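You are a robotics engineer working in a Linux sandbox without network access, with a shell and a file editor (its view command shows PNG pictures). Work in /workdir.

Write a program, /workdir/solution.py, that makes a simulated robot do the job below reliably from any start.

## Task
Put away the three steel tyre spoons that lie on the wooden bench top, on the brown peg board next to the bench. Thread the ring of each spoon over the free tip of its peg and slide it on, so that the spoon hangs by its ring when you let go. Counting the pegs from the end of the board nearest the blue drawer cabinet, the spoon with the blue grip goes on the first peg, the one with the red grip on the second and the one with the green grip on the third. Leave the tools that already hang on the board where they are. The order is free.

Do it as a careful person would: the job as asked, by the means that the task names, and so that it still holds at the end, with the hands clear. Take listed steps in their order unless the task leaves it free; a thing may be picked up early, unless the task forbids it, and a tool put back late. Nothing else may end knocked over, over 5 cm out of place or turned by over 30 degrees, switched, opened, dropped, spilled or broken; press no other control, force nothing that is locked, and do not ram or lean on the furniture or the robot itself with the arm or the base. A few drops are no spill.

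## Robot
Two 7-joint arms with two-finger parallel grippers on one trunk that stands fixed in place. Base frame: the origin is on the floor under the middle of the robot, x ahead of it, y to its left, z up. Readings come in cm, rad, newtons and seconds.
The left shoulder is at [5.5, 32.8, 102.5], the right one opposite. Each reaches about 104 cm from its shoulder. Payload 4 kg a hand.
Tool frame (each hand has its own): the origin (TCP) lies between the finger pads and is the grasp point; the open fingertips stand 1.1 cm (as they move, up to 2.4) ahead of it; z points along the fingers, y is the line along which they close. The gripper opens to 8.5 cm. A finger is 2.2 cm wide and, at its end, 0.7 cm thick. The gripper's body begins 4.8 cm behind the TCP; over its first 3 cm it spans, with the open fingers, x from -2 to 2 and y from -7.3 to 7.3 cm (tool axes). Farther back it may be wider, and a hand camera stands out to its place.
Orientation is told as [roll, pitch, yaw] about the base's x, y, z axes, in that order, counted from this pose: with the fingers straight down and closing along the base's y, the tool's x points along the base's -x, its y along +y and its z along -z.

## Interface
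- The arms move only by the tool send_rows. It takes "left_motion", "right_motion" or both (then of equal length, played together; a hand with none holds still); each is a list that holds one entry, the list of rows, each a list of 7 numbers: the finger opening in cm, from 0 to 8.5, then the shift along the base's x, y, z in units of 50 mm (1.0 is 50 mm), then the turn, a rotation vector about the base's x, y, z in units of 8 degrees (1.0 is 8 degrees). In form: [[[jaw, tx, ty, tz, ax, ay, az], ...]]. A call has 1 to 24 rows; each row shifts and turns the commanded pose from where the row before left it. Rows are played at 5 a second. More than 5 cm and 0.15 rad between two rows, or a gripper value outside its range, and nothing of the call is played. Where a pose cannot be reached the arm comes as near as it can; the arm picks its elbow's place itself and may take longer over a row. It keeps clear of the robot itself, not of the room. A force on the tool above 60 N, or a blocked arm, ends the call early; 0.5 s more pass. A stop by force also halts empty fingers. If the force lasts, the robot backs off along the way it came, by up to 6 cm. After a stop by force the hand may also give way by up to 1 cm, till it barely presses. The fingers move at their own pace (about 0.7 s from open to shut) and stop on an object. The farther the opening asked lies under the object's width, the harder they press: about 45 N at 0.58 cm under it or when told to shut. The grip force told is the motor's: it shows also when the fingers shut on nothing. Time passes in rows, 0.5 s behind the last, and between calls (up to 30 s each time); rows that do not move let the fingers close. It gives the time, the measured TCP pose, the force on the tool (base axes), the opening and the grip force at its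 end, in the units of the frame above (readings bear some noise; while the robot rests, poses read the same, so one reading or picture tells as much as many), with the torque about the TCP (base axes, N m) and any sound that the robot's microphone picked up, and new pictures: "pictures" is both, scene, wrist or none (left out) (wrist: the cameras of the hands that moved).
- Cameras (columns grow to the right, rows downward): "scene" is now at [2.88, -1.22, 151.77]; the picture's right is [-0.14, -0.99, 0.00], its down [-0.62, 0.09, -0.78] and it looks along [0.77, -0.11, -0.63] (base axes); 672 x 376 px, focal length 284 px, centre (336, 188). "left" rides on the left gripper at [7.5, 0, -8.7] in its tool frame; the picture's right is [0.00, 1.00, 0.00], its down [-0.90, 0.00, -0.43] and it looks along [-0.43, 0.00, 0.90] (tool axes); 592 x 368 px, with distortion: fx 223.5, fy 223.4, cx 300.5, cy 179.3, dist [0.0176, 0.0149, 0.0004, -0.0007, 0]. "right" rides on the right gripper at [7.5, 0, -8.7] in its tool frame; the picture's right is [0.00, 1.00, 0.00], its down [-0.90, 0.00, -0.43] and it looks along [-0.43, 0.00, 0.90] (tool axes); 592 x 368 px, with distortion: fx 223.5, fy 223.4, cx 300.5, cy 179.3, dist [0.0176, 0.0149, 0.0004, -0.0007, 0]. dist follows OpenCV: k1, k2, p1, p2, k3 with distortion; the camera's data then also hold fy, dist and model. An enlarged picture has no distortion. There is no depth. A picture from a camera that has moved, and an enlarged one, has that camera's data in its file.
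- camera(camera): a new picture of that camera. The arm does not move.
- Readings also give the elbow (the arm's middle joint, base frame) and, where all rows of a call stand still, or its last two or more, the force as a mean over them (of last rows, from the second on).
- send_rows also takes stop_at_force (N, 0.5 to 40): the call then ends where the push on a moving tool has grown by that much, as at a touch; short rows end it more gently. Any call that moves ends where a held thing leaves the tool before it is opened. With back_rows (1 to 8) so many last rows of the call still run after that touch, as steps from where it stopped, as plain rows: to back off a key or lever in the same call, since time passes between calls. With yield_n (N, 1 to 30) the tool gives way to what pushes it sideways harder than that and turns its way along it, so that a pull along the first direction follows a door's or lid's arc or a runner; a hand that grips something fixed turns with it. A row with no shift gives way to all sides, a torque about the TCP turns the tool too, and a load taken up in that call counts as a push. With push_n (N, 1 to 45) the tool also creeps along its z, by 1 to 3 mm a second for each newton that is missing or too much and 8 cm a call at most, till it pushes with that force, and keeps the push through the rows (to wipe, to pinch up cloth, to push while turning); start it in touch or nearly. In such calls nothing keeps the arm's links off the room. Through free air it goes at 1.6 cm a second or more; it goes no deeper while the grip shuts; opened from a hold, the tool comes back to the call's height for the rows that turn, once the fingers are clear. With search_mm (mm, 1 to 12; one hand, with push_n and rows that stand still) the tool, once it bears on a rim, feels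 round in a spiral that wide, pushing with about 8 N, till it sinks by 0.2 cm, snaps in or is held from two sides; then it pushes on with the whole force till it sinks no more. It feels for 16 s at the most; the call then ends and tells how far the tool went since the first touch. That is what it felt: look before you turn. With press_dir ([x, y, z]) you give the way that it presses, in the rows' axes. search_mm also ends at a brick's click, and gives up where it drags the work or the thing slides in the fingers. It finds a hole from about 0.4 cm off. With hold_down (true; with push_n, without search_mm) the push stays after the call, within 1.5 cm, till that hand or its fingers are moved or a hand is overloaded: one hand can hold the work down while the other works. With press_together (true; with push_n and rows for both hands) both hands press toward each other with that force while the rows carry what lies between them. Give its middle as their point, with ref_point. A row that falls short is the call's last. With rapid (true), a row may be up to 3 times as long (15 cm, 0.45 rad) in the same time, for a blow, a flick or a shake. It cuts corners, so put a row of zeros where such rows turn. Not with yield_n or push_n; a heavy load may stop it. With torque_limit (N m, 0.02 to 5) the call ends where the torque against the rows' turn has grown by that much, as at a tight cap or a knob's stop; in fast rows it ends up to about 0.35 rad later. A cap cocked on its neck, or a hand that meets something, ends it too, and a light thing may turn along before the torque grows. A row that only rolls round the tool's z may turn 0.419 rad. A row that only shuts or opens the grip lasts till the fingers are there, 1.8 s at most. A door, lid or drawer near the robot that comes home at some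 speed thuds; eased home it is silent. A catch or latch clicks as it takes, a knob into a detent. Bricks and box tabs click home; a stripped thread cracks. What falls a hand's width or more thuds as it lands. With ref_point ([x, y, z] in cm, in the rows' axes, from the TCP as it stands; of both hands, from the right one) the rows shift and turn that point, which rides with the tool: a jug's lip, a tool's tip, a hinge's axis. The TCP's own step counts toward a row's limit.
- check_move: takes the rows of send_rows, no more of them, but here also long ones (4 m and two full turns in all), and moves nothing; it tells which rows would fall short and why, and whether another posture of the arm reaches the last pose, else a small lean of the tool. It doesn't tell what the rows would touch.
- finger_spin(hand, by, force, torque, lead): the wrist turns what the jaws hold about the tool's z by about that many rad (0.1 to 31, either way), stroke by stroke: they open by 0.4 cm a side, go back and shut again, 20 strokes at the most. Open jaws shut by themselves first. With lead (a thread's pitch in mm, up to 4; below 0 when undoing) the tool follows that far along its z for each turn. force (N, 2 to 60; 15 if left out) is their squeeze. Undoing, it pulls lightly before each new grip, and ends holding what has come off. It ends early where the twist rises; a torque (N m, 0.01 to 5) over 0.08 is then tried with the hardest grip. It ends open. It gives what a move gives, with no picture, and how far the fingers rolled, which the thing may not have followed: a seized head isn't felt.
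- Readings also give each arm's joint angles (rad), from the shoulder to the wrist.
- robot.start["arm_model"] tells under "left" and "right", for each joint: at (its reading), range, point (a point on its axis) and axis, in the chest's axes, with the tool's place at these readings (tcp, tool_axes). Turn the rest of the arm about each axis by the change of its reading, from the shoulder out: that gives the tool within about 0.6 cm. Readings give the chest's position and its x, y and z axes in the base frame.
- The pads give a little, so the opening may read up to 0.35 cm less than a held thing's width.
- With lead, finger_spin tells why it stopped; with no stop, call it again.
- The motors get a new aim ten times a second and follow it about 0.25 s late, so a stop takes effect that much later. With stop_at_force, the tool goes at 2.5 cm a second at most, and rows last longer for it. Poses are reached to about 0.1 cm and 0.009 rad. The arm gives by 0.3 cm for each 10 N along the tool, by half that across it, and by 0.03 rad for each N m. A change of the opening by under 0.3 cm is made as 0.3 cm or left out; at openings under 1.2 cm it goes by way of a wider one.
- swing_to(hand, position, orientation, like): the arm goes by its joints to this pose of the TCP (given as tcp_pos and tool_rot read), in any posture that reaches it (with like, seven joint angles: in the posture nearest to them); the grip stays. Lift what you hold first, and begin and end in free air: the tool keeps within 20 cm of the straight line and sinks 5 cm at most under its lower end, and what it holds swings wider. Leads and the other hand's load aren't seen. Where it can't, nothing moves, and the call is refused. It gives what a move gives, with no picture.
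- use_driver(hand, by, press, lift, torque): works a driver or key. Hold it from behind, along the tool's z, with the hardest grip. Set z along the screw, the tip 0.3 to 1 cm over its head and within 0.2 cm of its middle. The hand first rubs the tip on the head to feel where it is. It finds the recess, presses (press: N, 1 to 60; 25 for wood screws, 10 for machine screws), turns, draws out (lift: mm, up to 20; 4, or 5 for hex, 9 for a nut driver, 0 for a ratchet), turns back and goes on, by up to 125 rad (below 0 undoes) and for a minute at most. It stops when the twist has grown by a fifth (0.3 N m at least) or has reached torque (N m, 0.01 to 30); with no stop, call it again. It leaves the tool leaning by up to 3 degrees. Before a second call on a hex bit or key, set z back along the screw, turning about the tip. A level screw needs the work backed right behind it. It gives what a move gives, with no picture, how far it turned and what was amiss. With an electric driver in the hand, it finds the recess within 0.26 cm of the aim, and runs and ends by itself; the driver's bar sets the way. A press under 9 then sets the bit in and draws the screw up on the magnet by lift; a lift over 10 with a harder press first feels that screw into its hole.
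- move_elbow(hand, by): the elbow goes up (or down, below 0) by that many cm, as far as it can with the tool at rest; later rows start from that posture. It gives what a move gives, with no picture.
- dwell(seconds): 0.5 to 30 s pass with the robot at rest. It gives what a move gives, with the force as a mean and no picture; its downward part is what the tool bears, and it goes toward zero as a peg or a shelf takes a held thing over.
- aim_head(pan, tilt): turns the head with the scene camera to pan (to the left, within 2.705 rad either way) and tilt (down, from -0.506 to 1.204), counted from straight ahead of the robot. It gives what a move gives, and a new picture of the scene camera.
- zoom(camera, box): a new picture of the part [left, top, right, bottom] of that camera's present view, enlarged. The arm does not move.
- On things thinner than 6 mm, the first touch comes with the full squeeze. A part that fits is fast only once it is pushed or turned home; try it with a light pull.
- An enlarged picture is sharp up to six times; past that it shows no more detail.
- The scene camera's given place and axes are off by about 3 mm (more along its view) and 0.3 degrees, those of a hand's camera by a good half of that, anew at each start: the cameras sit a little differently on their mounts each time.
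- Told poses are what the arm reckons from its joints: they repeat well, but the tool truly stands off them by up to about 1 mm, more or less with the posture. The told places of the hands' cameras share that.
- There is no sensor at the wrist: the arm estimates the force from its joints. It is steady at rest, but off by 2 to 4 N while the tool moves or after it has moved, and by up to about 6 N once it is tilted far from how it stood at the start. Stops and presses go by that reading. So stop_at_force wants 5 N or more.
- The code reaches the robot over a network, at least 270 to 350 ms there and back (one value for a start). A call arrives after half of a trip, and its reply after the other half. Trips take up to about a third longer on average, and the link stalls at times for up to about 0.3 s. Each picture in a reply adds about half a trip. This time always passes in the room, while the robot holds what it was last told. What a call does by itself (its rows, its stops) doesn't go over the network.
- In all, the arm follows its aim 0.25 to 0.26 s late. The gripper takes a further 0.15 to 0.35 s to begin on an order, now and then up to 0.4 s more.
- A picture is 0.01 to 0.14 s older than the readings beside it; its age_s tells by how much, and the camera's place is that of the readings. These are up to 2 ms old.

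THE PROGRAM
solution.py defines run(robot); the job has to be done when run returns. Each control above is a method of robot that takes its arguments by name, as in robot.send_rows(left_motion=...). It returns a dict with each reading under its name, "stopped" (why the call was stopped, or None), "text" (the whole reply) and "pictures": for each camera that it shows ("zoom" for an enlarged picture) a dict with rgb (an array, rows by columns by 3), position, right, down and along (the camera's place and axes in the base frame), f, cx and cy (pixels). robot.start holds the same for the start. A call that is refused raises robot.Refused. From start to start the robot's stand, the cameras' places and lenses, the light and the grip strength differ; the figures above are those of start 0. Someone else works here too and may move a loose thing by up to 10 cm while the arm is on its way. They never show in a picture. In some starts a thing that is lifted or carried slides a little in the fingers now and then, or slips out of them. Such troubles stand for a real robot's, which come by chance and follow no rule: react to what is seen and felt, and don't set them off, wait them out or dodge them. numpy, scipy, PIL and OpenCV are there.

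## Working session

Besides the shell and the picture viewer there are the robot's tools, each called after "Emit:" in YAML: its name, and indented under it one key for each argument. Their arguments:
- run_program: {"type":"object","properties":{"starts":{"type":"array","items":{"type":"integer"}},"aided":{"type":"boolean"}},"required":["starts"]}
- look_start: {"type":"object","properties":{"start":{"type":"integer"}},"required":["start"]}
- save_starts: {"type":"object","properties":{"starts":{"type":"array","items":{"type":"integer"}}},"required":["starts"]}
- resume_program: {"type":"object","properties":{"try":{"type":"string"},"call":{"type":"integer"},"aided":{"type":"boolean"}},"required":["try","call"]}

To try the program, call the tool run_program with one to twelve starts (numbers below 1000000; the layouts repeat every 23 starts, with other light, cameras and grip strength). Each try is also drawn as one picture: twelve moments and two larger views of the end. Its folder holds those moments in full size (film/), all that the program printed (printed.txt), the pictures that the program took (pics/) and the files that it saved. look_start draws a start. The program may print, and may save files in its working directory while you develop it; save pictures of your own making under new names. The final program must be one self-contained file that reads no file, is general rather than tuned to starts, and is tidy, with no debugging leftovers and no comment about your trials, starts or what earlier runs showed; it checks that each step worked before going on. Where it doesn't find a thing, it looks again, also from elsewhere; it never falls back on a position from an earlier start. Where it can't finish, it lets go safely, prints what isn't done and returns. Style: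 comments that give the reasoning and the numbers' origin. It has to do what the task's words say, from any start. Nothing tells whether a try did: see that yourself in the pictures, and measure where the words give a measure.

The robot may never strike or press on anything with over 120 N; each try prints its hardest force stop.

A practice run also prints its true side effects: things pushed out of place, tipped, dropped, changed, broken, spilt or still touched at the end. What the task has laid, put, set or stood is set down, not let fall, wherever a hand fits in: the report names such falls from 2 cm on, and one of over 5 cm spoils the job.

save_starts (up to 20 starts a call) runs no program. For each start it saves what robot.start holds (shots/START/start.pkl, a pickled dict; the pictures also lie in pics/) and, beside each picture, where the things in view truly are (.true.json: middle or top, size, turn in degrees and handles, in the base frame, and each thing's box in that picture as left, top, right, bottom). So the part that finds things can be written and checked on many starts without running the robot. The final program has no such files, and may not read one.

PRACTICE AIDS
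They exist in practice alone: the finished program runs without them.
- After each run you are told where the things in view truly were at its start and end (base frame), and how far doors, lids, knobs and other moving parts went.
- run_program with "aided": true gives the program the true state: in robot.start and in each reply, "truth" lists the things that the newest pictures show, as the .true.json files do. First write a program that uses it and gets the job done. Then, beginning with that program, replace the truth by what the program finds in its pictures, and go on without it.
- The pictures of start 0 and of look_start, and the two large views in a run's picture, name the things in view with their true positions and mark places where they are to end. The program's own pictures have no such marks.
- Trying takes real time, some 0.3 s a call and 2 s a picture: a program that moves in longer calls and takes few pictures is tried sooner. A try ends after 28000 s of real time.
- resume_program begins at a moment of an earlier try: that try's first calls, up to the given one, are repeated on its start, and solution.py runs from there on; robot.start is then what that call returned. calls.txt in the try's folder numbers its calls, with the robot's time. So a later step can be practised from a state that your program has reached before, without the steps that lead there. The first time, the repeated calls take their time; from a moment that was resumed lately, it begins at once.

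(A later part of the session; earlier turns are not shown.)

View /workdir/runs/002_start1/pics/000_scene.png

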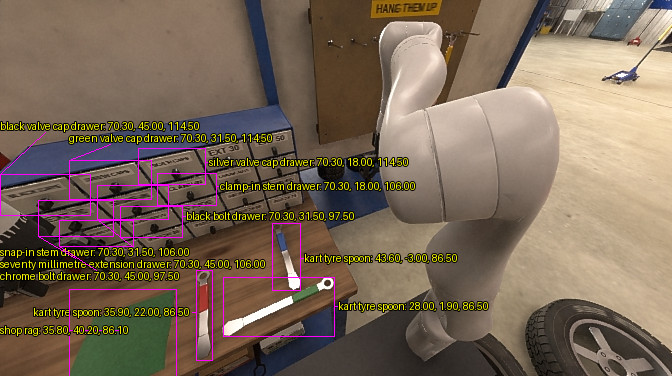

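```bash
mkdir -p /workdir/dev; cd /workdir; cat > dev/kin.py <<'EOF'
import numpy as np, pickle
from scipy.spatial.transform import Rotation as Rot
from scipy.optimize import least_squares
S=pickle.load(open('/workdir/shots/0/start.pkl','rb'))
CH=np.array([0,0,102.48])
def fk(hand,q,full=False):
    m=S['arm_model'][hand]
    R=np.eye(3); t=np.zeros(3); pts=[]
    for a,p,q0,qi in zip(m['axis'],m['point'],m['at'],q):
        a=np.array(a)/np.linalg.norm(a); p=np.array(p)
        pts.append(R@p+t+CH)
        Ri=Rot.from_rotvec(a*(qi-q0)).as_matrix()
        t=t+R@(p-Ri@p); R=R@Ri
    P=R@np.array(m['tcp'])+t+CH; T=R@np.array(m['tool_axes']).T
    return (P,T,pts) if full else (P,T)
def ik(hand,P,T,q0,w=0.01):
    m=S['arm_model'][hand]; lo,hi=np.array(m['range']).T
    def r(q):
        p,t=fk(hand,q)
        return np.r_[p-P,30*Rot.from_matrix(t@T.T).as_rotvec(),w*(q-q0)]
    s=least_squares(r,np.clip(q0,lo+1e-3,hi-1e-3),bounds=(lo,hi))
    return s.x,np.linalg.norm(s.fun[:6])
R0=np.diag([-1.,1,-1])
def rpy(r,p,y): return Rot.from_euler('xyz',[r,p,y]).as_matrix()@R0
EOF
cat > /tmp/a.py <<'EOF'
import sys; sys.path.insert(0,'/workdir/dev')
from kin import *
np.set_printoptions(precision=2,suppress=True,linewidth=150)
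s7=pickle.load(open('/workdir/shots/7/start.pkl','rb'))
print(fk('right',s7['right_joint angles']), s7['right_elbow'], s7['left_elbow'])
HANG=np.array([[0,0,1.],[0,-1,0],[1,0,0]])
print(np.linalg.det(HANG))
rng=np.random.default_rng(0)
for name,P,T in [('hang1',[80,-42,131],HANG),('red',[46,22,88],rpy(0,0,np.pi)),('green',[30,-8,88],rpy(0,0,np.pi/2)),('blue',[54,-8,88],rpy(0,0,np.pi))]:
    print(name)
    for k in range(14):
        q0=rng.uniform(-2,2,7); q0[3]=1.3
        q,e=ik('right',np.array(P,float),T,q0)
        if e<.1: print(q, fk('right',q,True)[2][3])
EOF
python3 /tmp/a.py
```

```text
(array([ 37.39, -33.52, 112.95]), array([[-1., -0.,  0.],
       [-0.,  1., -0.],
       [-0., -0., -1.]])) [10.57, -49.8, 140.79] [10.2, 49.09, 141.19]
1.0
hang1
[ 2.8  -1.63  0.19  1.58  2.82  1.46 -0.17] [ 45.75 -46.57 100.08]
[-0.63  0.42 -0.62  1.56 -2.98  0.33 -3.05] [ 19.28 -43.48 141.01]
[ 2.31 -0.45  2.29  1.6  -3.05  0.33 -2.89] [ 19.26 -45.08 140.58]
[ 0.17  0.37  0.53  1.59 -2.43  0.52  2.31] [ 21.53 -31.03 141.54]
[ 0.63  0.81  1.62  1.6  -2.37  1.    1.56] [ 31.61 -15.84 131.16]
[ 0.62  0.93  1.77  1.6  -2.42  1.1   1.42] [ 34.51 -14.38 127.24]
[-0.21  0.35  0.    1.57  0.55 -0.41 -0.51] [ 20.1  -36.5  141.97]
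[-0.33  0.36 -0.17  1.57  0.47 -0.38 -0.38] [ 19.77 -38.34 141.88]
[-0.37  0.37 -0.23  1.57  0.44 -0.37 -0.33] [ 19.69 -38.94 141.83]
[ 0.36  0.43  0.84  1.6   0.77 -0.6  -1.02] [ 22.93 -27.36 140.6 ]
[-0.59  0.41 -0.55  1.56  0.22 -0.33  0.  ] [ 19.32 -42.68 141.21]
[ 0.44  0.46  0.98  1.6  -2.35  0.65  2.04] [ 23.82 -25.46 139.86]
[ 2.4  -1.43  0.79  1.6  -0.64 -1.17  2.43] [ 37.11 -60.65 108.68]
red
[ 0.8   1.12 -0.55  0.61  0.49  1.49 -1.11] [ 32.64  -6.36 121.23]
[ 0.99  1.06  0.18  0.63 -0.16  1.45 -0.88] [ 26.73  -2.53 122.8 ]
[ 1.16  1.13  0.84  0.65  2.41 -1.55  2.45] [ 22.07   1.65 120.15]
[ 0.85  1.09 -0.34  0.62  0.3   1.46 -1.05] [ 30.9   -5.38 122.18]
[ 1.11  1.1   0.65  0.65 -0.57  1.51 -0.74] [ 23.26   0.44 121.33]
[ 0.7   1.28 -1.32  0.61 -1.94 -1.67  1.86] [ 37.4   -8.01 115.17]
[ 1.08  1.08  0.51  0.64 -0.45  1.48 -0.78] [ 24.16  -0.4  121.94]
[-1.96 -1.4  -1.23  0.61 -1.76  1.91 -0.58] [ 20.92   5.78 109.16]
[-1.99 -1.47 -0.93  0.61 -2.07  2.01 -0.62] [ 22.45   5.56 106.18]
green
[ 0.27  0.43 -0.71  2.06 -2.75 -0.79  0.36] [ 22.61 -29.21 140.96]
[ 1.32  0.37  0.67  2.1  -0.33  0.78 -2.02] [ 10.56 -18.01 141.54]
[ 1.48  0.42  0.89  2.1   2.69 -0.82  1.26] [  8.47 -15.41 140.63]
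[ 1.72  0.66  1.36  2.11  2.37 -1.03  1.62] [  3.26  -6.99 135.47]
[-0.07  1.05 -1.64  2.05  1.07  1.39  2.76] [ 41.93 -36.63 124.12]
[ 1.34  0.38  0.7   2.1  -0.34  0.78 -2.  ] [ 10.32 -17.73 141.46]
[ 1.56  0.47  1.03  2.1   2.61 -0.86  1.36] [  7.09 -13.52 139.77]
[-0.06  0.78 -1.37  2.05 -2.25 -1.1  -0.17] [ 35.17 -35.81 132.7 ]
[-1.46 -1.05 -1.41  2.05 -1.04  1.46 -1.18] [  1.     3.46 122.91]
[ 1.57  1.49  2.18  2.1  -1.16  2.04 -0.92] [  7.41   9.   105.21]
[ 1.27  0.36  0.6   2.09 -0.29  0.77 -2.05] [ 11.11 -18.65 141.71]
[-0.01  0.65 -1.2   2.05 -2.39 -0.97 -0.02] [ 30.93 -34.16 136.38]
blue
[ 0.17  0.77 -0.56  1.39  0.43  1.1  -0.8 ] [ 34.8  -28.64 132.86]
[ 0.62  0.7   0.25  1.41 -0.18  1.05 -0.34] [ 28.5  -17.68 134.57]
[-0.    0.91 -0.98  1.38  0.76  1.25 -1.03] [ 39.   -33.89 128.58]
[-0.1   1.21 -1.51  1.38 -1.93 -1.59  1.87] [ 44.86 -38.06 117.85]
[ 0.81  0.74  0.59  1.42 -0.43  1.11 -0.15] [ 26.37 -12.67 133.19]
[ 0.55  0.69  0.12  1.41  3.05 -1.05  2.73] [ 29.35 -19.44 134.75]
[ 3.01 -1.41  1.31  1.43 -1.7  -1.84  1.8 ] [ 47.21 -37.32 109.84]
[ 2.98 -1.22  1.59  1.43  1.22  1.6  -1.27] [ 45.   -38.08 117.47]
[-2.36 -0.77 -2.51  1.39  2.67 -1.14  3.05] [ 25.77 -11.02 132.46]
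[-2.36 -0.77 -2.51  1.39  2.67 -1.14  3.05] [ 25.77 -11.02 132.46]
[ 0.63  0.7   0.27  1.41 -0.2   1.06 -0.32] [ 28.34 -17.33 134.52]
```

```bash
cd /workdir; cat > dev/lib0.py <<'EOF'
import numpy as np, cv2, pickle
from scipy.spatial.transform import Rotation as Rot
np.set_printoptions(precision=2,suppress=True,linewidth=150)
R0=np.diag([-1.,1,-1])
def from_rpy(a): return Rot.from_euler('xyz',a).as_matrix()@R0
def to_rpy(R):
    import warnings
    with warnings.catch_warnings():
        warnings.simplefilter('ignore')
        return Rot.from_matrix(R@R0).as_euler('xyz')
HANG=np.array([[0,0,1.],[0,-1,0],[1,0,0]])
class Bot:
    def __init__(s,robot):
        s.r=robot; s.last=robot.start; s.jaw={'left':8.5,'right':8.5}; s.n=0
    def pose(s,h): return np.array(s.last[h+'_tcp_pos']),from_rpy(s.last[h+'_tool_rot'])
    def call(s,name,**k):
        o=getattr(s.r,name)(**k)
        if 'right_tcp_pos' in o: s.last=o
        if o.get('stopped'): print('STOPPED',name,o['stopped'])
        return o
    def move(s,h,P=None,R=None,jaw=None,step=3.,turn=.12,hold=0,**k):
        p,r=s.pose(h)
        P=p if P is None else np.array(P,float); R=r if R is None else R
        if jaw is not None: s.jaw[h]=jaw
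        d=P-p; w=Rot.from_matrix(R@r.T).as_rotvec()
        n=max(1,int(np.ceil(max(np.linalg.norm(d)/step,np.linalg.norm(w)/turn))))
        rows=[[s.jaw[h],*(d/n/5),*(np.degrees(w)/n/8)]]*n+[[s.jaw[h],0,0,0,0,0,0]]*hold
        rows=[[float(v) for v in x] for x in rows]
        while rows:
            kk=dict(k)
            if len(rows)>24: kk.pop('pictures',None)
            o=s.call('send_rows',**{h+'_motion':[rows[:24]]},**kk); rows=rows[24:]
            if o.get('stopped'): break
        return o
    def swing(s,h,P,R,like=None):
        k={} if like is None else {'like':like}
        return s.call('swing_to',hand=h,position=[float(v) for v in P],orientation=[float(v) for v in to_rpy(R)],**k)
    def save(s,name,o):
        pickle.dump(o,open(name+'.pkl','wb'))
        return o
EOF
cat > dev/e1.py <<'EOF'
def run(robot):
    b=Bot(robot)
    print(b.move('left',[25,55,115])['text'])
    o=b.swing('right',[45,-30,110],from_rpy([0,0,np.pi]),like=[0.2,.5,0,1.6,0,1.0,0.2]); print(o['text'])
    b.save('h0',b.call('aim_head',pan=0.1,tilt=0.95))
    o=b.move('right',[48,-8,100],pictures='both'); print(o['text']); b.save('blue0',o)
    o=b.move('right',[52,-8,92],pictures='both'); print(o['text']); b.save('blue1',o)
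    o=b.call('zoom',camera='right',box=[200,0,400,124]); print(o['text']); b.save('blue1z',o)
    o=b.move('right',[48,-8,110]);
    o=b.move('right',[40,-45,115]); print(o['text'])
    o=b.save('h1',b.call('aim_head',pan=-0.55,tilt=0.2)); print(o['text'])
    b.save('h1z',b.call('zoom',camera='scene',box=[250,130,420,225]))
    o=b.swing('right',[62,-50,131],HANG,like=[0.,.3,0,1.8,0.3,-.5,-0.3]); print(o['text'])
    b.save('p0',b.move('right',pictures='both'))
    o=b.move('right',[74,-50,131],HANG,pictures='both'); print(o['text']); b.save('p1',o)
    b.save('p1z',b.call('zoom',camera='right',box=[200,30,400,154]))
    o=b.move('right',[74,-44,131],HANG,pictures='both'); print(o['text']); b.save('p2',o)
    b.save('p2z',b.call('zoom',camera='right',box=[300,30,500,154]))
    b.save('h2z',b.call('zoom',camera='scene',box=[250,130,420,225]))
EOF
cat dev/lib0.py dev/e1.py > solution.py
```

```text
(no output)
```

Emit:
run_program:
  starts: [0]
  aided: true

```text
start 0: the program ran to its end; ended at 41 s after 17 calls; force stops 0; side effects: none; picture: runs/003_start0/film.png
truly, at the start (base frame, cm): kart tyre spoon middle [33.0, -3.1, 86.5], turned 0.0 degrees; third peg top [80.9, -59.1, 138.3], turned -90.0 degrees; kart tyre spoon middle [40.9, 17.0, 86.5], turned 90.0 degrees; second peg top [80.9, -50.5, 138.3], turned -90.0 degrees; kart tyre spoon middle [48.6, -8.0, 86.5], turned 90.0 degrees; first peg top [80.9, -41.9, 138.3], turned -90.0 degrees; shop rag middle [40.8, 35.2, 86.1], its own corners [[50.7, 24.8, 86.1], [51.3, 44.5, 86.1], [31.4, 45.2, 86.1], [30.8, 25.5, 86.1]], 100% lying open; black valve cap drawer middle [75.3, 40.0, 114.5], slid to 0.0 (shut 0.0, open 14.0); green valve cap drawer middle [75.3, 26.5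, 114.5], slid to 0.0 (shut 0.0, open 14.0); seventy millimetre extension drawer middle [75.3, 40.0, 106.0], slid to -0.0 (shut 0.0, open 14.0); snap-in stem drawer middle [75.3, 26.5, 106.0], slid to 0.0 (shut 0.0, open 14.0); chrome bolt drawer middle [75.3, 40.0, 97.5], slid to 0.0 (shut 0.0, open 14.0); black bolt drawer middle [75.3, 26.5, 97.5], slid to 0.0 (shut 0.0, open 14.0); fifty millimetre extension drawer middle [75.3, -14.0, 114.5], slid to -0.0 (shut 0.0, open 14.0); silver valve cap drawer middle [75.3, 13.0, 114.5], slid to 0.0 (shut 0.0, open 14.0); black nut drawer middle [75.3, -14.0, 106.0], slid to 0.0 (shut 0.0, open 14.0)
truly, at the end (base frame, cm): kart tyre spoon middle [33.0, -3.1, 86.5], turned 0.0 degrees; third peg top [80.9, -59.1, 138.3], turned -90.0 degrees; kart tyre spoon middle [40.9, 17.0, 86.5], turned 90.0 degrees; second peg top [80.9, -50.5, 138.3], turned -90.0 degrees; kart tyre spoon middle [48.6, -8.0, 86.5], turned 90.0 degrees; first peg top [80.9, -41.9, 138.3], turned -90.0 degrees; hub nut spanner middle [81.5, -67.7, 122.3], turned -90.0 degrees; fifty millimetre extension drawer middle [75.3, -14.0, 114.5], slid to -0.0 (shut 0.0, open 14.0); hub ring middle [38.0, 74.7, 86.5], turned -90.0 degrees; shop rag middle [40.8, 35.2, 86.1], its own corners [[50.7, 24.8, 86.1], [51.3, 44.5, 86.1], [31.4, 45.2, 86.1], [30.8, 25.5, 86.1]], 100% lying open; black nut drawer middle [75.3, -14.0, 106.0], slid to 0.0 (shut 0.0, open 14.0)
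truly, parts that move: black valve cap drawer slides from 0 (shut) to 140 (open) mm: 0 at the start, 0 to 0 on the way, 0 at the end; green valve cap drawer slides from 0 (shut) to 140 (open) mm: 0 at the start, 0 to 0 on the way, 0 at the end; seventy millimetre extension drawer slides from 0 (shut) to 140 (open) mm: -0 at the start, -0 to -0 on the way, -0 at the end; snap-in stem drawer slides from 0 (shut) to 140 (open) mm: 0 at the start, 0 to 0 on the way, 0 at the end; chrome bolt drawer slides from 0 (shut) to 140 (open) mm: 0 at the start, 0 to 0 on the way, 0 at the end; black bolt drawer slides from 0 (shut) to 140 (open) mm: 0 at the start, 0 to 0 on the way, 0 at the end; fifty millimetre extension drawer slides from 0 (shut) to 140 (open) mm: -0 at the start, -0 to -0 on the way, -0 at the end; silver valve cap drawer slides from 0 (shut) to 140 (open) mm: 0 at the start, 0 to 0 on the way, 0 at the end
1.62, 0.367]
right_elbow: [10.4, -34.39, 144.29]
chest position: [0.01, 0.01, 102.49]
chest axes: [[1.0, 0.0, 0.0], [0.0, 1.0, 0.0], [0.0, 0.0, 1.0]]
head pan, tilt: [-0.548, 0.201]
time: 34.2
left_tcp_pos: [24.99, 55.01, 114.98]
left_tool_rot: [0.0, 0.002, 0.0]
left_contact_force: [0.4, 0.2, -0.3]
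left_torque: [0.06, 0.14, 0.08]
left_opening: 8.51
left_grip_force: 0.1
left_joint angles: [-1.782, -0.056, -0.846, 1.56, -0.04, 1.618, -2.206]
left_elbow: [5.79, 30.1, 144.5]
right_tcp_pos: [62.02, -49.96, 130.99]
right_tool_rot: [1.248, 1.568, -1.899]
right_contact_force: [-1.4, -0.9, 3.3]
right_torque: [0.11, 0.33, 0.24]
right_opening: 8.51
right_grip_force: 0.0
right_joint angles: [-0.414, 0.038, 0.188, 1.976, 1.007, -0.728, -0.871]
right_elbow: [7.39, -34.21, 144.5]
chest position: [0.01, 0.01, 102.49]
chest axes: [[1.0, 0.0, 0.0], [0.0, 1.0, 0.0], [0.0, 0.0, 1.0]]
head pan, tilt: [-0.548, 0.201]
time: 37.4
left_tcp_pos: [24.98, 55.02, 114.98]
left_tool_rot: [0.002, 0.0, 0.0]
left_contact_force: [-0.5, 0.8, -0.3]
left_torque: [-0.05, 0.03, 0.11]
left_opening: 8.51
left_grip_force: 0.1
left_joint angles: [-1.782, -0.056, -0.846, 1.56, -0.04, 1.618, -2.206]
left_elbow: [5.89, 30.08, 144.49]
right_tcp_pos: [74.0, -50.01, 130.98]
right_tool_rot: [-2.215, 1.569, 0.932]
right_contact_force: [-1.3, 0.2, 3.1]
right_torque: [-0.03, 0.24, 0.06]
right_opening: 8.51
right_grip_force: 0.0
right_joint angles: [-0.417, 0.283, 0.026, 1.677, 0.895, -0.588, -0.815]
right_elbow: [16.49, -38.29, 142.9]
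right joints allow a turn about the tool's z of: [6.109, -6.109]
chest position: [0.01, 0.01, 102.49]
chest axes: [[1.0, 0.0, 0.0], [0.0, 1.0, 0.0], [0.0, 0.0, 1.0]]
head pan, tilt: [-0.548, 0.201]
time: 39.8
left_tcp_pos: [25.02, 54.98, 114.98]
left_tool_rot: [0.002, 0.002, 0.0]
left_contact_force: [-0.2, 0.5, -1.2]
left_torque: [-0.06, 0.06, 0.08]
left_opening: 8.51
left_grip_force: 0.1
left_joint angles: [-1.782, -0.056, -0.846, 1.56, -0.04, 1.618, -2.206]
left_elbow: [5.89, 30.08, 144.49]
right_tcp_pos: [73.92, -44.06, 130.99]
right_tool_rot: [-2.203, 1.567, 0.943]
right_contact_force: [-1.1, -0.3, 2.6]
right_torque: [0.16, 0.35, 0.2]
right_opening: 8.51
right_grip_force: 0.0
right_joint angles: [-0.274, 0.234, 0.028, 1.745, 0.66, -0.506, -0.607]
right_elbow: [15.2, -36.1, 143.41]
right joints allow a turn about the tool's z of: [5.934, -6.109]
chest position: [0.01, 0.01, 102.49]
chest axes: [[1.0, 0.0, 0.0], [0.0, 1.0, 0.0], [0.0, 0.0, 1.0]]
head pan, tilt: [-0.55, 0.201]
```

```bash
cd /workdir; ls runs/003_start0 runs/003_start0/pics; cat runs/003_start0/calls.txt | cut -c1-200; grep -E "right_(tcp|tool|joint|elbow|contact)|STOP" runs/003_start0/printed.txt
```

```text
runs/003_start0:
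blue0.pkl
blue1.pkl
blue1z.pkl
calls.txt
film
film.png
h0.pkl
h1.pkl
h1z.pkl
h2z.pkl
p0.pkl
p1.pkl
p1z.pkl
p2.pkl
p2z.pkl
pics
printed.txt
solution.py

runs/003_start0/pics:
000_left.json
000_left.png
000_right.json
000_right.png
000_scene.json
000_scene.png
004_scene.json
004_scene.png
005_right.json
005_right.png
005_scene.json
005_scene.png
006_right.json
006_right.png
006_scene.json
006_scene.png
007_zoom.json
007_zoom.png
011_scene.json
011_scene.png
012_zoom.json
012_zoom.png
015_right.json
015_right.png
015_scene.json
015_scene.png
016_right.json
016_right.png
016_scene.json
016_scene.png
017_zoom.json
017_zoom.png
018_right.json
018_right.png
018_scene.json
018_scene.png
019_zoom.json
019_zoom.png
020_zoom.json
020_zoom.png
1 2.5 s send_rows
2 10.8 s swing_to
3 12.3 s aim_head
4 15.3 s send_rows
5 17.1 s send_rows
6 17.7 s zoom
7 20.2 s send_rows
8 23.8 s send_rows
9 25.7 s aim_head
10 26.2 s zoom
11 34.2 s swing_to
12 35.4 s send_rows
13 37.4 s send_rows
14 38.1 s zoom
15 39.8 s send_rows
16 40.5 s zoom
17 41.0 s zoom
right_tcp_pos: [37.38, -33.54, 112.97]
right_tool_rot: [0.0, -0.002, 0.002]
right_contact_force: [-0.2, 0.3, 0.0]
right_joint angles: [-1.915, -0.384, -1.332, 1.567, -0.375, 1.662, -2.574]
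right_elbow: [10.5, -17.3, 141.31]
right_tcp_pos: [45.01, -30.02, 109.99]
right_tool_rot: [0.0, 0.002, -3.141]
right_contact_force: [1.6, 0.0, 3.2]
right_joint angles: [0.037, 0.187, -0.045, 1.477, 0.009, 1.477, -0.082]
right_elbow: [13.79, -33.3, 143.8]
right_tcp_pos: [47.92, -7.97, 100.0]
right_tool_rot: [0.002, 0.002, -3.141]
right_contact_force: [0.8, -0.5, 0.7]
right_joint angles: [0.461, 0.468, -0.12, 1.403, 0.059, 1.274, -0.586]
right_elbow: [23.22, -25.11, 140.11]
right_tcp_pos: [52.08, -8.05, 91.99]
right_tool_rot: [0.002, 0.0, 3.14]
right_contact_force: [0.6, 1.5, 1.2]
right_joint angles: [0.433, 0.618, -0.105, 1.414, 0.07, 1.114, -0.55]
right_elbow: [28.31, -23.31, 136.8]
right_tcp_pos: [40.0, -45.12, 114.96]
right_tool_rot: [-0.002, 0.004, 3.14]
right_contact_force: [1.8, 0.9, 0.1]
right_joint angles: [-0.192, 0.106, 0.18, 1.415, -0.021, 1.62, 0.37]
right_elbow: [10.4, -34.39, 144.29]
right_tcp_pos: [40.02, -45.07, 114.95]
right_tool_rot: [0.0, 0.004, 3.141]
right_contact_force: [1.8, 0.2, 0.6]
right_joint angles: [-0.19, 0.106, 0.178, 1.415, -0.019, 1.62, 0.367]
right_elbow: [10.4, -34.39, 144.29]
right_tcp_pos: [62.02, -49.96, 130.99]
right_tool_rot: [1.248, 1.568, -1.899]
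right_contact_force: [-1.4, -0.9, 3.3]
right_joint angles: [-0.414, 0.038, 0.188, 1.976, 1.007, -0.728, -0.871]
right_elbow: [7.39, -34.21, 144.5]
right_tcp_pos: [74.0, -50.01, 130.98]
right_tool_rot: [-2.215, 1.569, 0.932]
right_contact_force: [-1.3, 0.2, 3.1]
right_joint angles: [-0.417, 0.283, 0.026, 1.677, 0.895, -0.588, -0.815]
right_elbow: [16.49, -38.29, 142.9]
right_tcp_pos: [73.92, -44.06, 130.99]
right_tool_rot: [-2.203, 1.567, 0.943]
right_contact_force: [-1.1, -0.3, 2.6]
right_joint angles: [-0.274, 0.234, 0.028, 1.745, 0.66, -0.506, -0.607]
right_elbow: [15.2, -36.1, 143.41]
```

View /workdir/runs/003_start0/film.png

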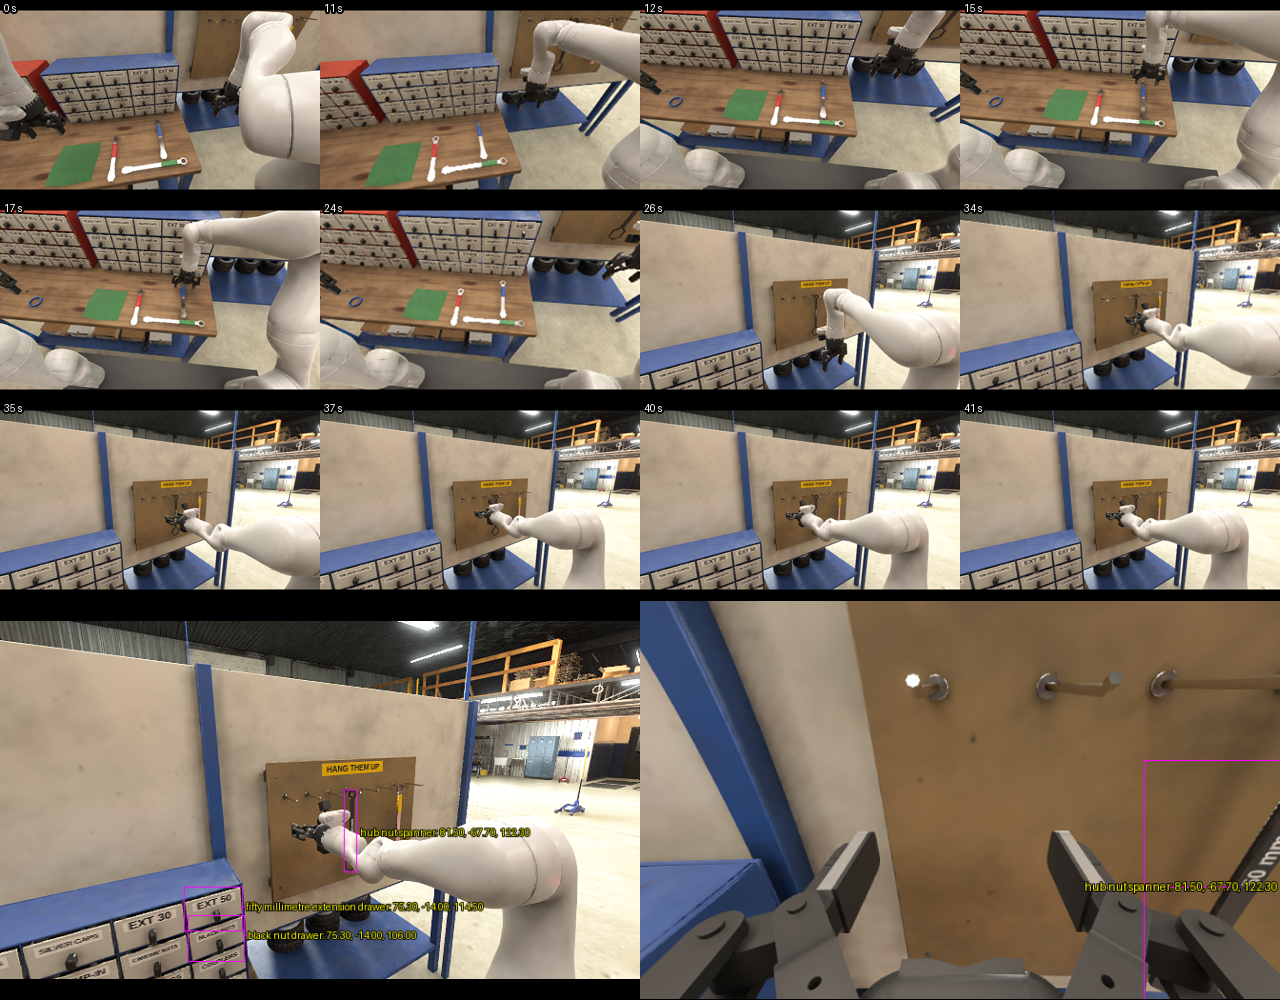

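```bash
cd /workdir/runs/003_start0/pics; python3 -c "
from PIL import Image
import numpy as np
def m(names,out,cols=2):
    ims=[Image.open(n+'.png').convert('RGB') for n in names]
    print([i.size for i in ims])
    W=max(i.size[0] for i in ims);H=max(i.size[1] for i in ims)
    o=Image.new('RGB',(W*cols,H*((len(ims)+cols-1)//cols)))
    for k,i in enumerate(ims): o.paste(i,(W*(k%cols),H*(k//cols)))
    o.save(out)
m(['004_scene','005_right','006_right','007_zoom'],'/tmp/a.png')
m(['012_zoom','015_right','016_right','017_zoom','019_zoom','020_zoom'],'/tmp/b.png')
"; cat 007_zoom.json 017_zoom.json 012_zoom.json
```

```text
[(672, 376), (592, 368), (592, 368), (592, 373)]
[(672, 376), (592, 368), (592, 368), (592, 373), (592, 373), (672, 376)]
{"position": [59.42, -7.93, 100.71], "right": [0.0001, -1.0, 0.0008], "down": [-0.9041, 0.0004, 0.4272], "along": [-0.4272, -0.0008, -0.9041], "f": 665.2, "cx": 297.1, "cy": 531.0, "age_s": 0.015}{"position": [65.3, -50.0, 138.38], "right": [0.0048, -1.0, -0.003], "down": [-0.4272, 0.0006, -0.9042], "along": [0.9042, 0.0056, -0.4272], "f": 664.7, "cx": 297.1, "cy": 444.0, "age_s": 0.024}{"position": [2.34, -4.86, 156.14], "right": [-0.5217, -0.8531, 0.0], "down": [-0.17, 0.104, -0.9799], "along": [0.836, -0.5113, -0.1993], "f": 1123.0, "cx": 340.0, "cy": 229.5, "age_s": 0.022}
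```

View /tmp/a.png

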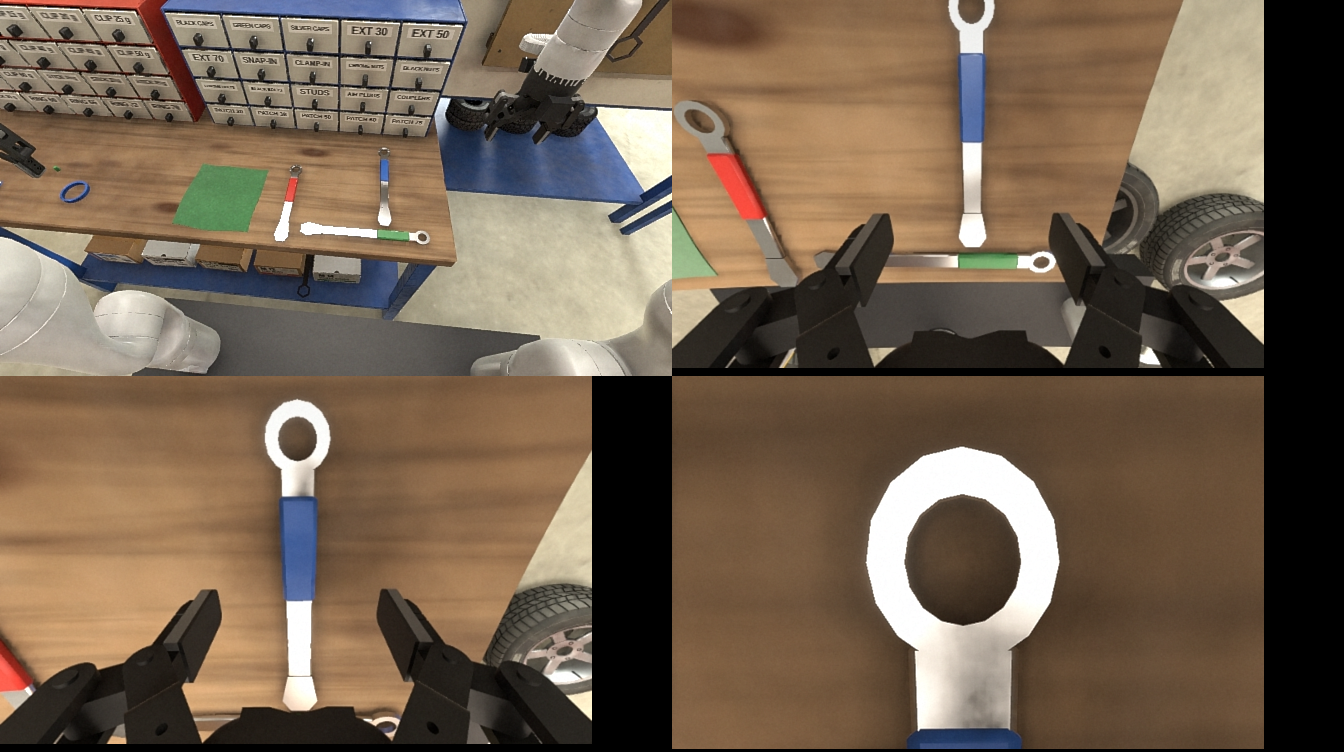

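View /tmp/b.png

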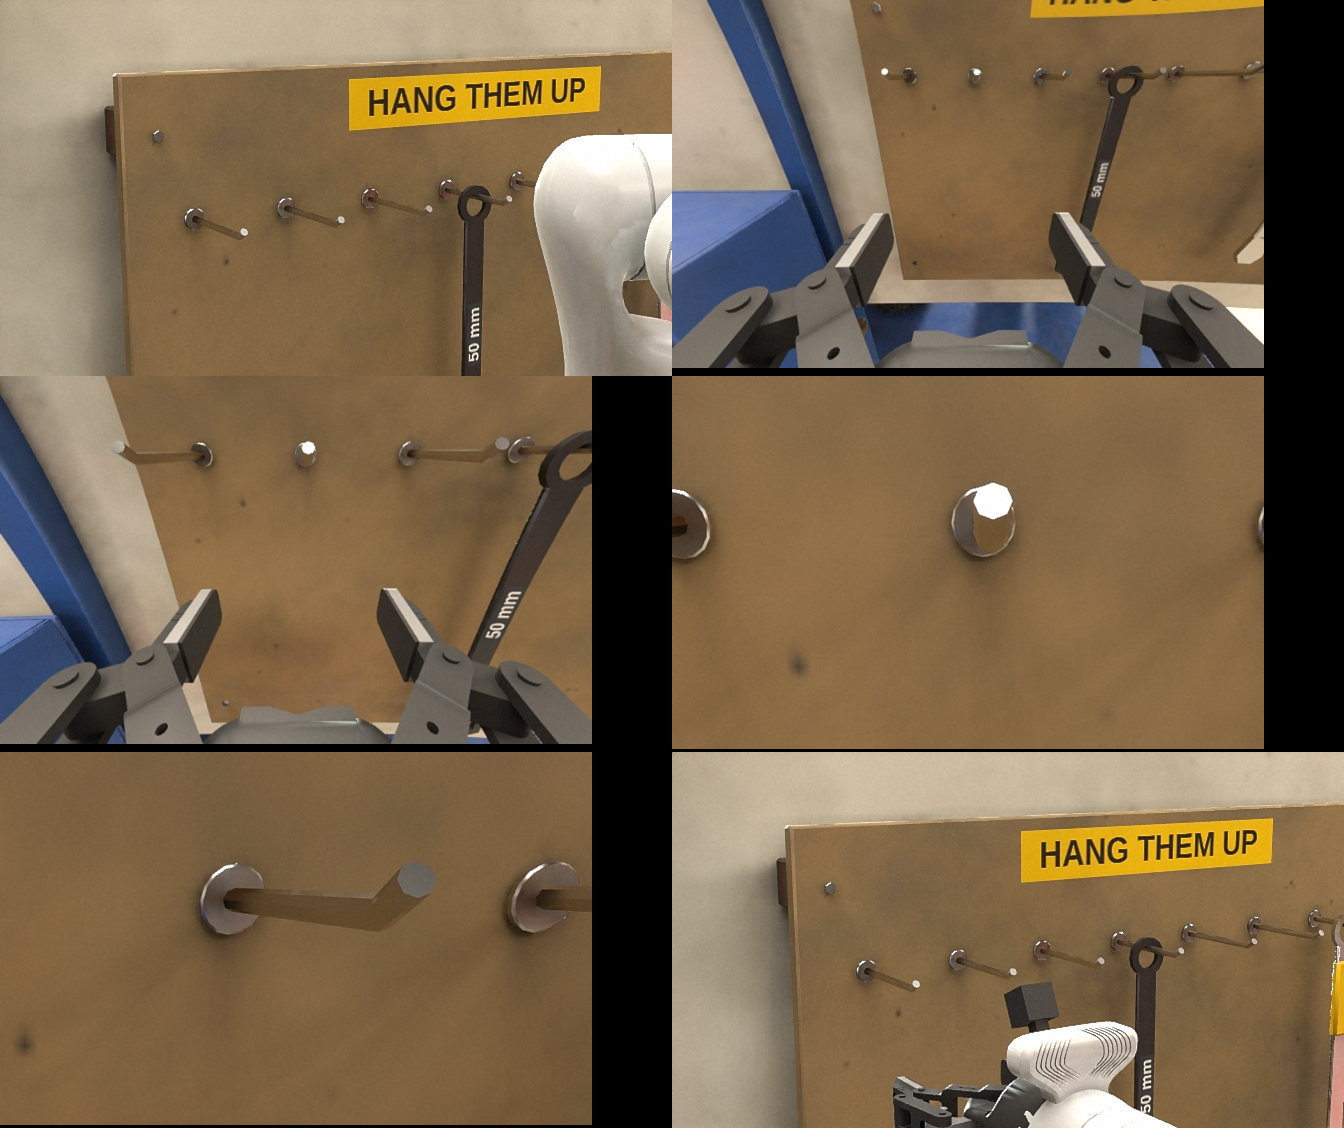

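```bash
cd /workdir; cat > dev/geo.py <<'EOF'
import numpy as np, cv2, pickle
np.set_printoptions(precision=2,suppress=True,linewidth=150)
def ray(p,u,v):
    if 'dist' in p:
        K=np.array([[p['f'],0,p['cx']],[0,p.get('fy',p['f']),p['cy']],[0,0,1]])
        x,y=cv2.undistortPoints(np.array([[[u,v]]],float),K,np.array(p['dist']))[0,0]
    else: x,y=(u-p['cx'])/p['f'],(v-p['cy'])/p['f']
    d=p['along']+x*p['right']+y*p['down']; return np.array(p['position']),d/np.linalg.norm(d)
def tri(rs):
    A=sum(np.eye(3)-np.outer(d,d) for o,d in rs); b=sum((np.eye(3)-np.outer(d,d))@o for o,d in rs)
    X=np.linalg.solve(A,b); return X,[round(float(np.linalg.norm(np.cross(X-o,d))),3) for o,d in rs]
def plane(p,u,v,ax,c):
    o,d=ray(p,u,v); return o+d*(c-o[ax])/d[ax]
def L(run,n,c): return pickle.load(open(f'/workdir/runs/{run}/{n}.pkl','rb'))['pictures'][c]
EOF
cat > /tmp/a.py <<'EOF'
import sys; sys.path.insert(0,'/workdir/dev')
from geo import *
r='003_start0'
a=L(r,'p1z','zoom'); b=L(r,'p2z','zoom'); h=L(r,'h2z','zoom')
print('tip',tri([ray(a,993-672,501-376),ray(b,416,880-752)]),tri([ray(a,993-672,501-376),ray(b,416,880-752),ray(h,1013-672,972-752)]))
print('base',tri([ray(a,984-672,522-376),ray(b,232,899-752)]),tri([ray(a,984-672,522-376),ray(b,232,899-752),ray(h,957-672,959-752)]))
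print('bend',plane(b,381,914-752,1,-50.4), 'shaft',plane(b,300,906-752,1,-50.4))
print('flange',plane(a,951-672,522-376,0,85.5),plane(a,1016-672,522-376,0,85.5))
for u,v in [(865,970),(957,959),(1042,950),(1118,941),(1188,933),(1254,925),(1314,918),(788,827),(829,888)]: print(plane(h,u-672,v-752,0,85.5))
z=L(r,'blue1z','zoom'); w=L(r,'blue1','right')
for n,(u,v) in dict(top=(962,447),holetop=(962,494),holebot=(962,625),hl=(905,560),hr=(1020,560),ol=(866,556),orr=(1059,556),grip=(962,731),gl=(908,742),gr=(1021,742),nl=(917,700),nr=(1011,700)).items():
    print(n,plane(z,u-672,v-376,2,86.7))
print(plane(w,298,498-376,2,87),plane(w,298,601-376,2,87),plane(w,300,710-376,2,86.5))
for t in pickle.load(open(f'/workdir/runs/{r}/p1.pkl','rb'))['truth']: print(t)
s=L(r,'h0','scene')
w=L(r,'blue0','right')
for n,(u,v) in dict(rring=(702,122),rg0=(719,154),rg1=(753,218),gring=(1042,262),gg0=(1018,262),gg1=(958,262)).items(): print(n,plane(w,u-672,v,2,86.9))
EOF
python3 /tmp/a.py
```

```text
tip (array([ 76.74, -50.32, 138.46]), [0.009, 0.009]) (array([ 77.07, -50.49, 138.67]), [0.274, 0.203, 0.449])
base (array([ 85.8 , -50.32, 137.98]), [0.014, 0.014]) (array([ 86.35, -50.49, 138.21]), [0.302, 0.226, 0.508])
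bend [ 77.72 -50.4  137.94] shaft [ 81.21 -50.4  137.96]
flange [ 85.5  -49.4  137.98] [ 85.5  -51.2  137.97]
[ 85.5  -41.63 138.77]
[ 85.5  -50.2  138.87]
[ 85.5  -58.86 138.86]
[ 85.5  -67.32 138.95]
[ 85.5  -75.77 139.  ]
[ 85.5 -84.4 139.1]
[ 85.5  -92.88 139.18]
[ 85.5  -35.54 150.57]
[ 85.5  -38.73 145.67]
top [61.73 -7.82 86.7 ]
holetop [61.03 -7.81 86.7 ]
holebot [58.85 -7.8  86.7 ]
hl [59.97 -6.74 86.7 ]
hr [59.97 -8.89 86.7 ]
ol [60.04 -6.02 86.7 ]
orr [60.04 -9.62 86.7 ]
grip [56.83 -7.8  86.7 ]
gl [56.61 -6.67 86.7 ]
gr [56.61 -9.02 86.7 ]
nl [57.45 -6.88 86.7 ]
nr [57.45 -8.79 86.7 ]
[56.86 -7.84 87.  ] [49.25 -7.8  87.  ] [35.22 -7.93 86.5 ]
{'name': 'kart tyre spoon', 'centre': [33.0, -3.1, 86.5], 'size': [3.6, 1.0, 31.3], 'yaw': 0.0, 'tilt': 89, 'foot_top_z': [85.7, 87.2]}
{'name': 'third peg', 'top': [80.9, -59.1, 138.3], 'size': [0.6, 4.4], 'yaw': -90.0}
{'name': 'kart tyre spoon', 'centre': [40.9, 17.0, 86.5], 'size': [3.6, 1.0, 23.8], 'yaw': 90.0, 'tilt': 90, 'foot_top_z': [86.0, 87.0]}
{'name': 'second peg', 'top': [80.9, -50.5, 138.3], 'size': [0.6, 4.4], 'yaw': -90.0}
{'name': 'kart tyre spoon', 'centre': [48.6, -8.0, 86.5], 'size': [3.6, 1.0, 26.3], 'yaw': 90.0, 'tilt': 90, 'foot_top_z': [86.0, 87.0]}
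{'name': 'first peg', 'top': [80.9, -41.9, 138.3], 'size': [0.6, 4.4], 'yaw': -90.0}
{'name': 'hub nut spanner', 'centre': [81.5, -67.7, 122.3], 'size': [7.6, 0.5, 33.4], 'yaw': -90.0, 'tilt': 0, 'foot_top_z': [105.6, 139.0]}
{'name': 'hub ring', 'centre': [38.0, 74.7, 86.5], 'size': [6.0, 6.3, 1.0], 'yaw': -90.0, 'tilt': 0, 'foot_top_z': [86.0, 87.0]}
{'name': 'shop rag', 'centre': [40.8, 35.2, 86.1], 'corners': [[30.8, 25.5, 86.1], [50.7, 24.8, 86.1], [51.3, 44.5, 86.1], [31.4, 45.2, 86.1]], 'top_z': 86.3, 'own_corners': [[50.7, 24.8, 86.1], [51.3, 44.5, 86.1], [31.4, 45.2, 86.1], [30.8, 25.5, 86.1]], 'lies_open': 1.0}
{'name': 'fifty millimetre extension drawer', 'centre': [75.3, -14.0, 114.5], 'handles': [[65.9, -14.0, 114.6]], 'moves': 'slides', 'axis': [-1.0, 0.0, 0.0], 'now': -0.0, 'shut_open': [0.0, 14.0]}
{'name': 'black nut drawer', 'centre': [75.3, -14.0, 106.0], 'handles': [[65.9, -14.0, 106.1]], 'moves': 'slides', 'axis': [-1.0, 0.0, 0.0], 'now': 0.0, 'shut_open': [0.0, 14.0]}
{'name': 'kart tyre spoon', 'centre': [81.5, -93.5, 124.6], 'size': [3.6, 1.0, 28.8], 'yaw': -90.0, 'tilt': 0, 'foot_top_z': [110.2, 139.0]}
rring [50.84 16.87 86.9 ]
rg0 [47.78 16.96 86.9 ]
rg1 [40.18 16.99 86.9 ]
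gring [ 33.13 -16.92  86.9 ]
gg0 [ 33.12 -13.8   86.9 ]
gg1 [33.12 -6.   86.9 ]
```

```bash
cd /workdir; cat > dev/e2.py <<'EOF'
DOWN=[0.04,.19,0,1.48,0,1.48,-0.08]
FRONT=[-0.1,-0.15,0,2.1,0.1,-0.45,-0.1]
LEN={'blue':26.3,'red':23.8,'green':31.3}
def brief(tag,o):
    print(tag,o['time'],'p',o['right_tcp_pos'],'F',o['right_contact_force'],'T',o['right_torque'],'w',o['right_opening'],o['right_grip_force'],'q',o['right_joint angles'],o.get('stopped'), [l for l in o['text'].split('\n') if 'sound' in l or 'hear' in l])
def spoon(o,c):
    for t in o.get('truth',[]):
        if t['name']=='kart tyre spoon' and abs(t['size'][2]-LEN[c])<.3: return t
def down(a): return from_rpy([0,0,a+np.pi])
def run(robot):
    b=Bot(robot); k=[0]
    def S(n,o):
        k[0]+=1; b.save('%02d_%s'%(k[0],n),o); 
        if 'right_tcp_pos' in o: brief(n,o)
        return o
    b.move('left',[22,55,115])
    b.swing('right',[40,-38,113],down(0),like=DOWN)
    o=S('bench',b.call('aim_head',pan=0.1,tilt=0.95))
    sp={c:spoon(o,c) for c in LEN}
    b.swing('right',[50,-40,125],HANG,like=FRONT)
    o=S('board',b.call('aim_head',pan=-0.5,tilt=0.3))
    pegs={t['name']:np.array(t['top']) for t in o['truth'] if 'peg' in t['name']}
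    p1=pegs['first peg']
    S('far',b.move('right',pictures='wrist'))
    for d in [(-20,0,-5),(-20,-17,-5),(-20,-9,-12),(-12,-4.3,-6),(-12,-13,-6),(-12,-8.6,-3)]:
        S('pegs',b.move('right',p1+d,HANG,pictures='wrist'))
    b.move('right',[50,-40,125])
    for i,c in enumerate(LEN):
        b.swing('right',[40,-38,113],down(0),like=DOWN)
        t=sp[c]
        for att in range(4):
            a=np.radians(t['yaw']-90); u=np.array([np.cos(a),np.sin(a),0])
            g=np.array(t['centre'])+u*(LEN[c]/2-1.8-7.5)
            o=S(c+'_hover',b.move('right',[g[0],g[1],100],down(a),pictures='wrist'))
            t2=spoon(o,c) or t
            if np.linalg.norm(np.subtract(t2['centre'],t['centre']))>.3: print('MOVED',t,t2); t=t2; continue
            o=S(c+'_low',b.move('right',[g[0],g[1],90],down(a),jaw=4.2,pictures='wrist'))
            t2=spoon(o,c) or t
            if np.linalg.norm(np.subtract(t2['centre'],t['centre']))>.3: print('MOVED LOW',t,t2); t=t2; b.move('right',[g[0],g[1],100]); continue
            break
        o=S(c+'_touch',b.move('right',[g[0],g[1],87],step=.2,stop_at_force=6))
        p,R=b.pose('right')
        S(c+'_up',b.move('right',p+[0,0,.3]))
        o=S(c+'_grip',b.move('right',jaw=0,hold=2,pictures='wrist'))
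        p,R=b.pose('right')
        o=S(c+'_lift',b.move('right',p+[0,0,5],step=1.,pictures='wrist')); print(spoon(o,c))
        o=S(c+'_lift2',b.move('right',[p[0]-2,p[1],110],pictures='wrist')); print(spoon(o,c))
        o=S(c+'_carry',b.move('right',[42,-38,116],down(0),pictures='wrist')); print(spoon(o,c))
        b.swing('right',[50,-40,125],HANG,like=FRONT)
        pg=p1+[0,-8.6*i,-.3]
        o=S(c+'_front',b.move('right',pg+[-12,0,-7.3],HANG,pictures='both')); t=spoon(o,c); print(t)
        if o['right_opening']<1: b.move('right',[50,-40,125],jaw=8.5); continue
        dz=pg[2]+.25-(t['foot_top_z'][1]-1.8)
        p,R=b.pose('right')
        o=S(c+'_near',b.move('right',p+[4.5,0,dz],HANG,pictures='wrist')); print(spoon(o,c))
        o=S(c+'_on',b.move('right',p+[10.5,0,dz],HANG,step=.5,stop_at_force=8,pictures='both')); print(spoon(o,c))
        p,R=b.pose('right')
        o=S(c+'_rest',b.move('right',p+[0,0,-1.6],HANG,step=.1,stop_at_force=6,pictures='wrist')); print(spoon(o,c))
        o=S(c+'_open',b.move('right',jaw=4.5,hold=3,pictures='wrist')); print(spoon(o,c))
        p,R=b.pose('right')
        o=S(c+'_back',b.move('right',p+[-12,0,0],step=1.5,pictures='wrist')); print(spoon(o,c))
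        b.move('right',[50,-40,125],jaw=8.5)
    S('end',b.move('right',pictures='both'))
EOF
cat dev/lib0.py dev/e2.py > solution.py
```

```text
(no output)
```

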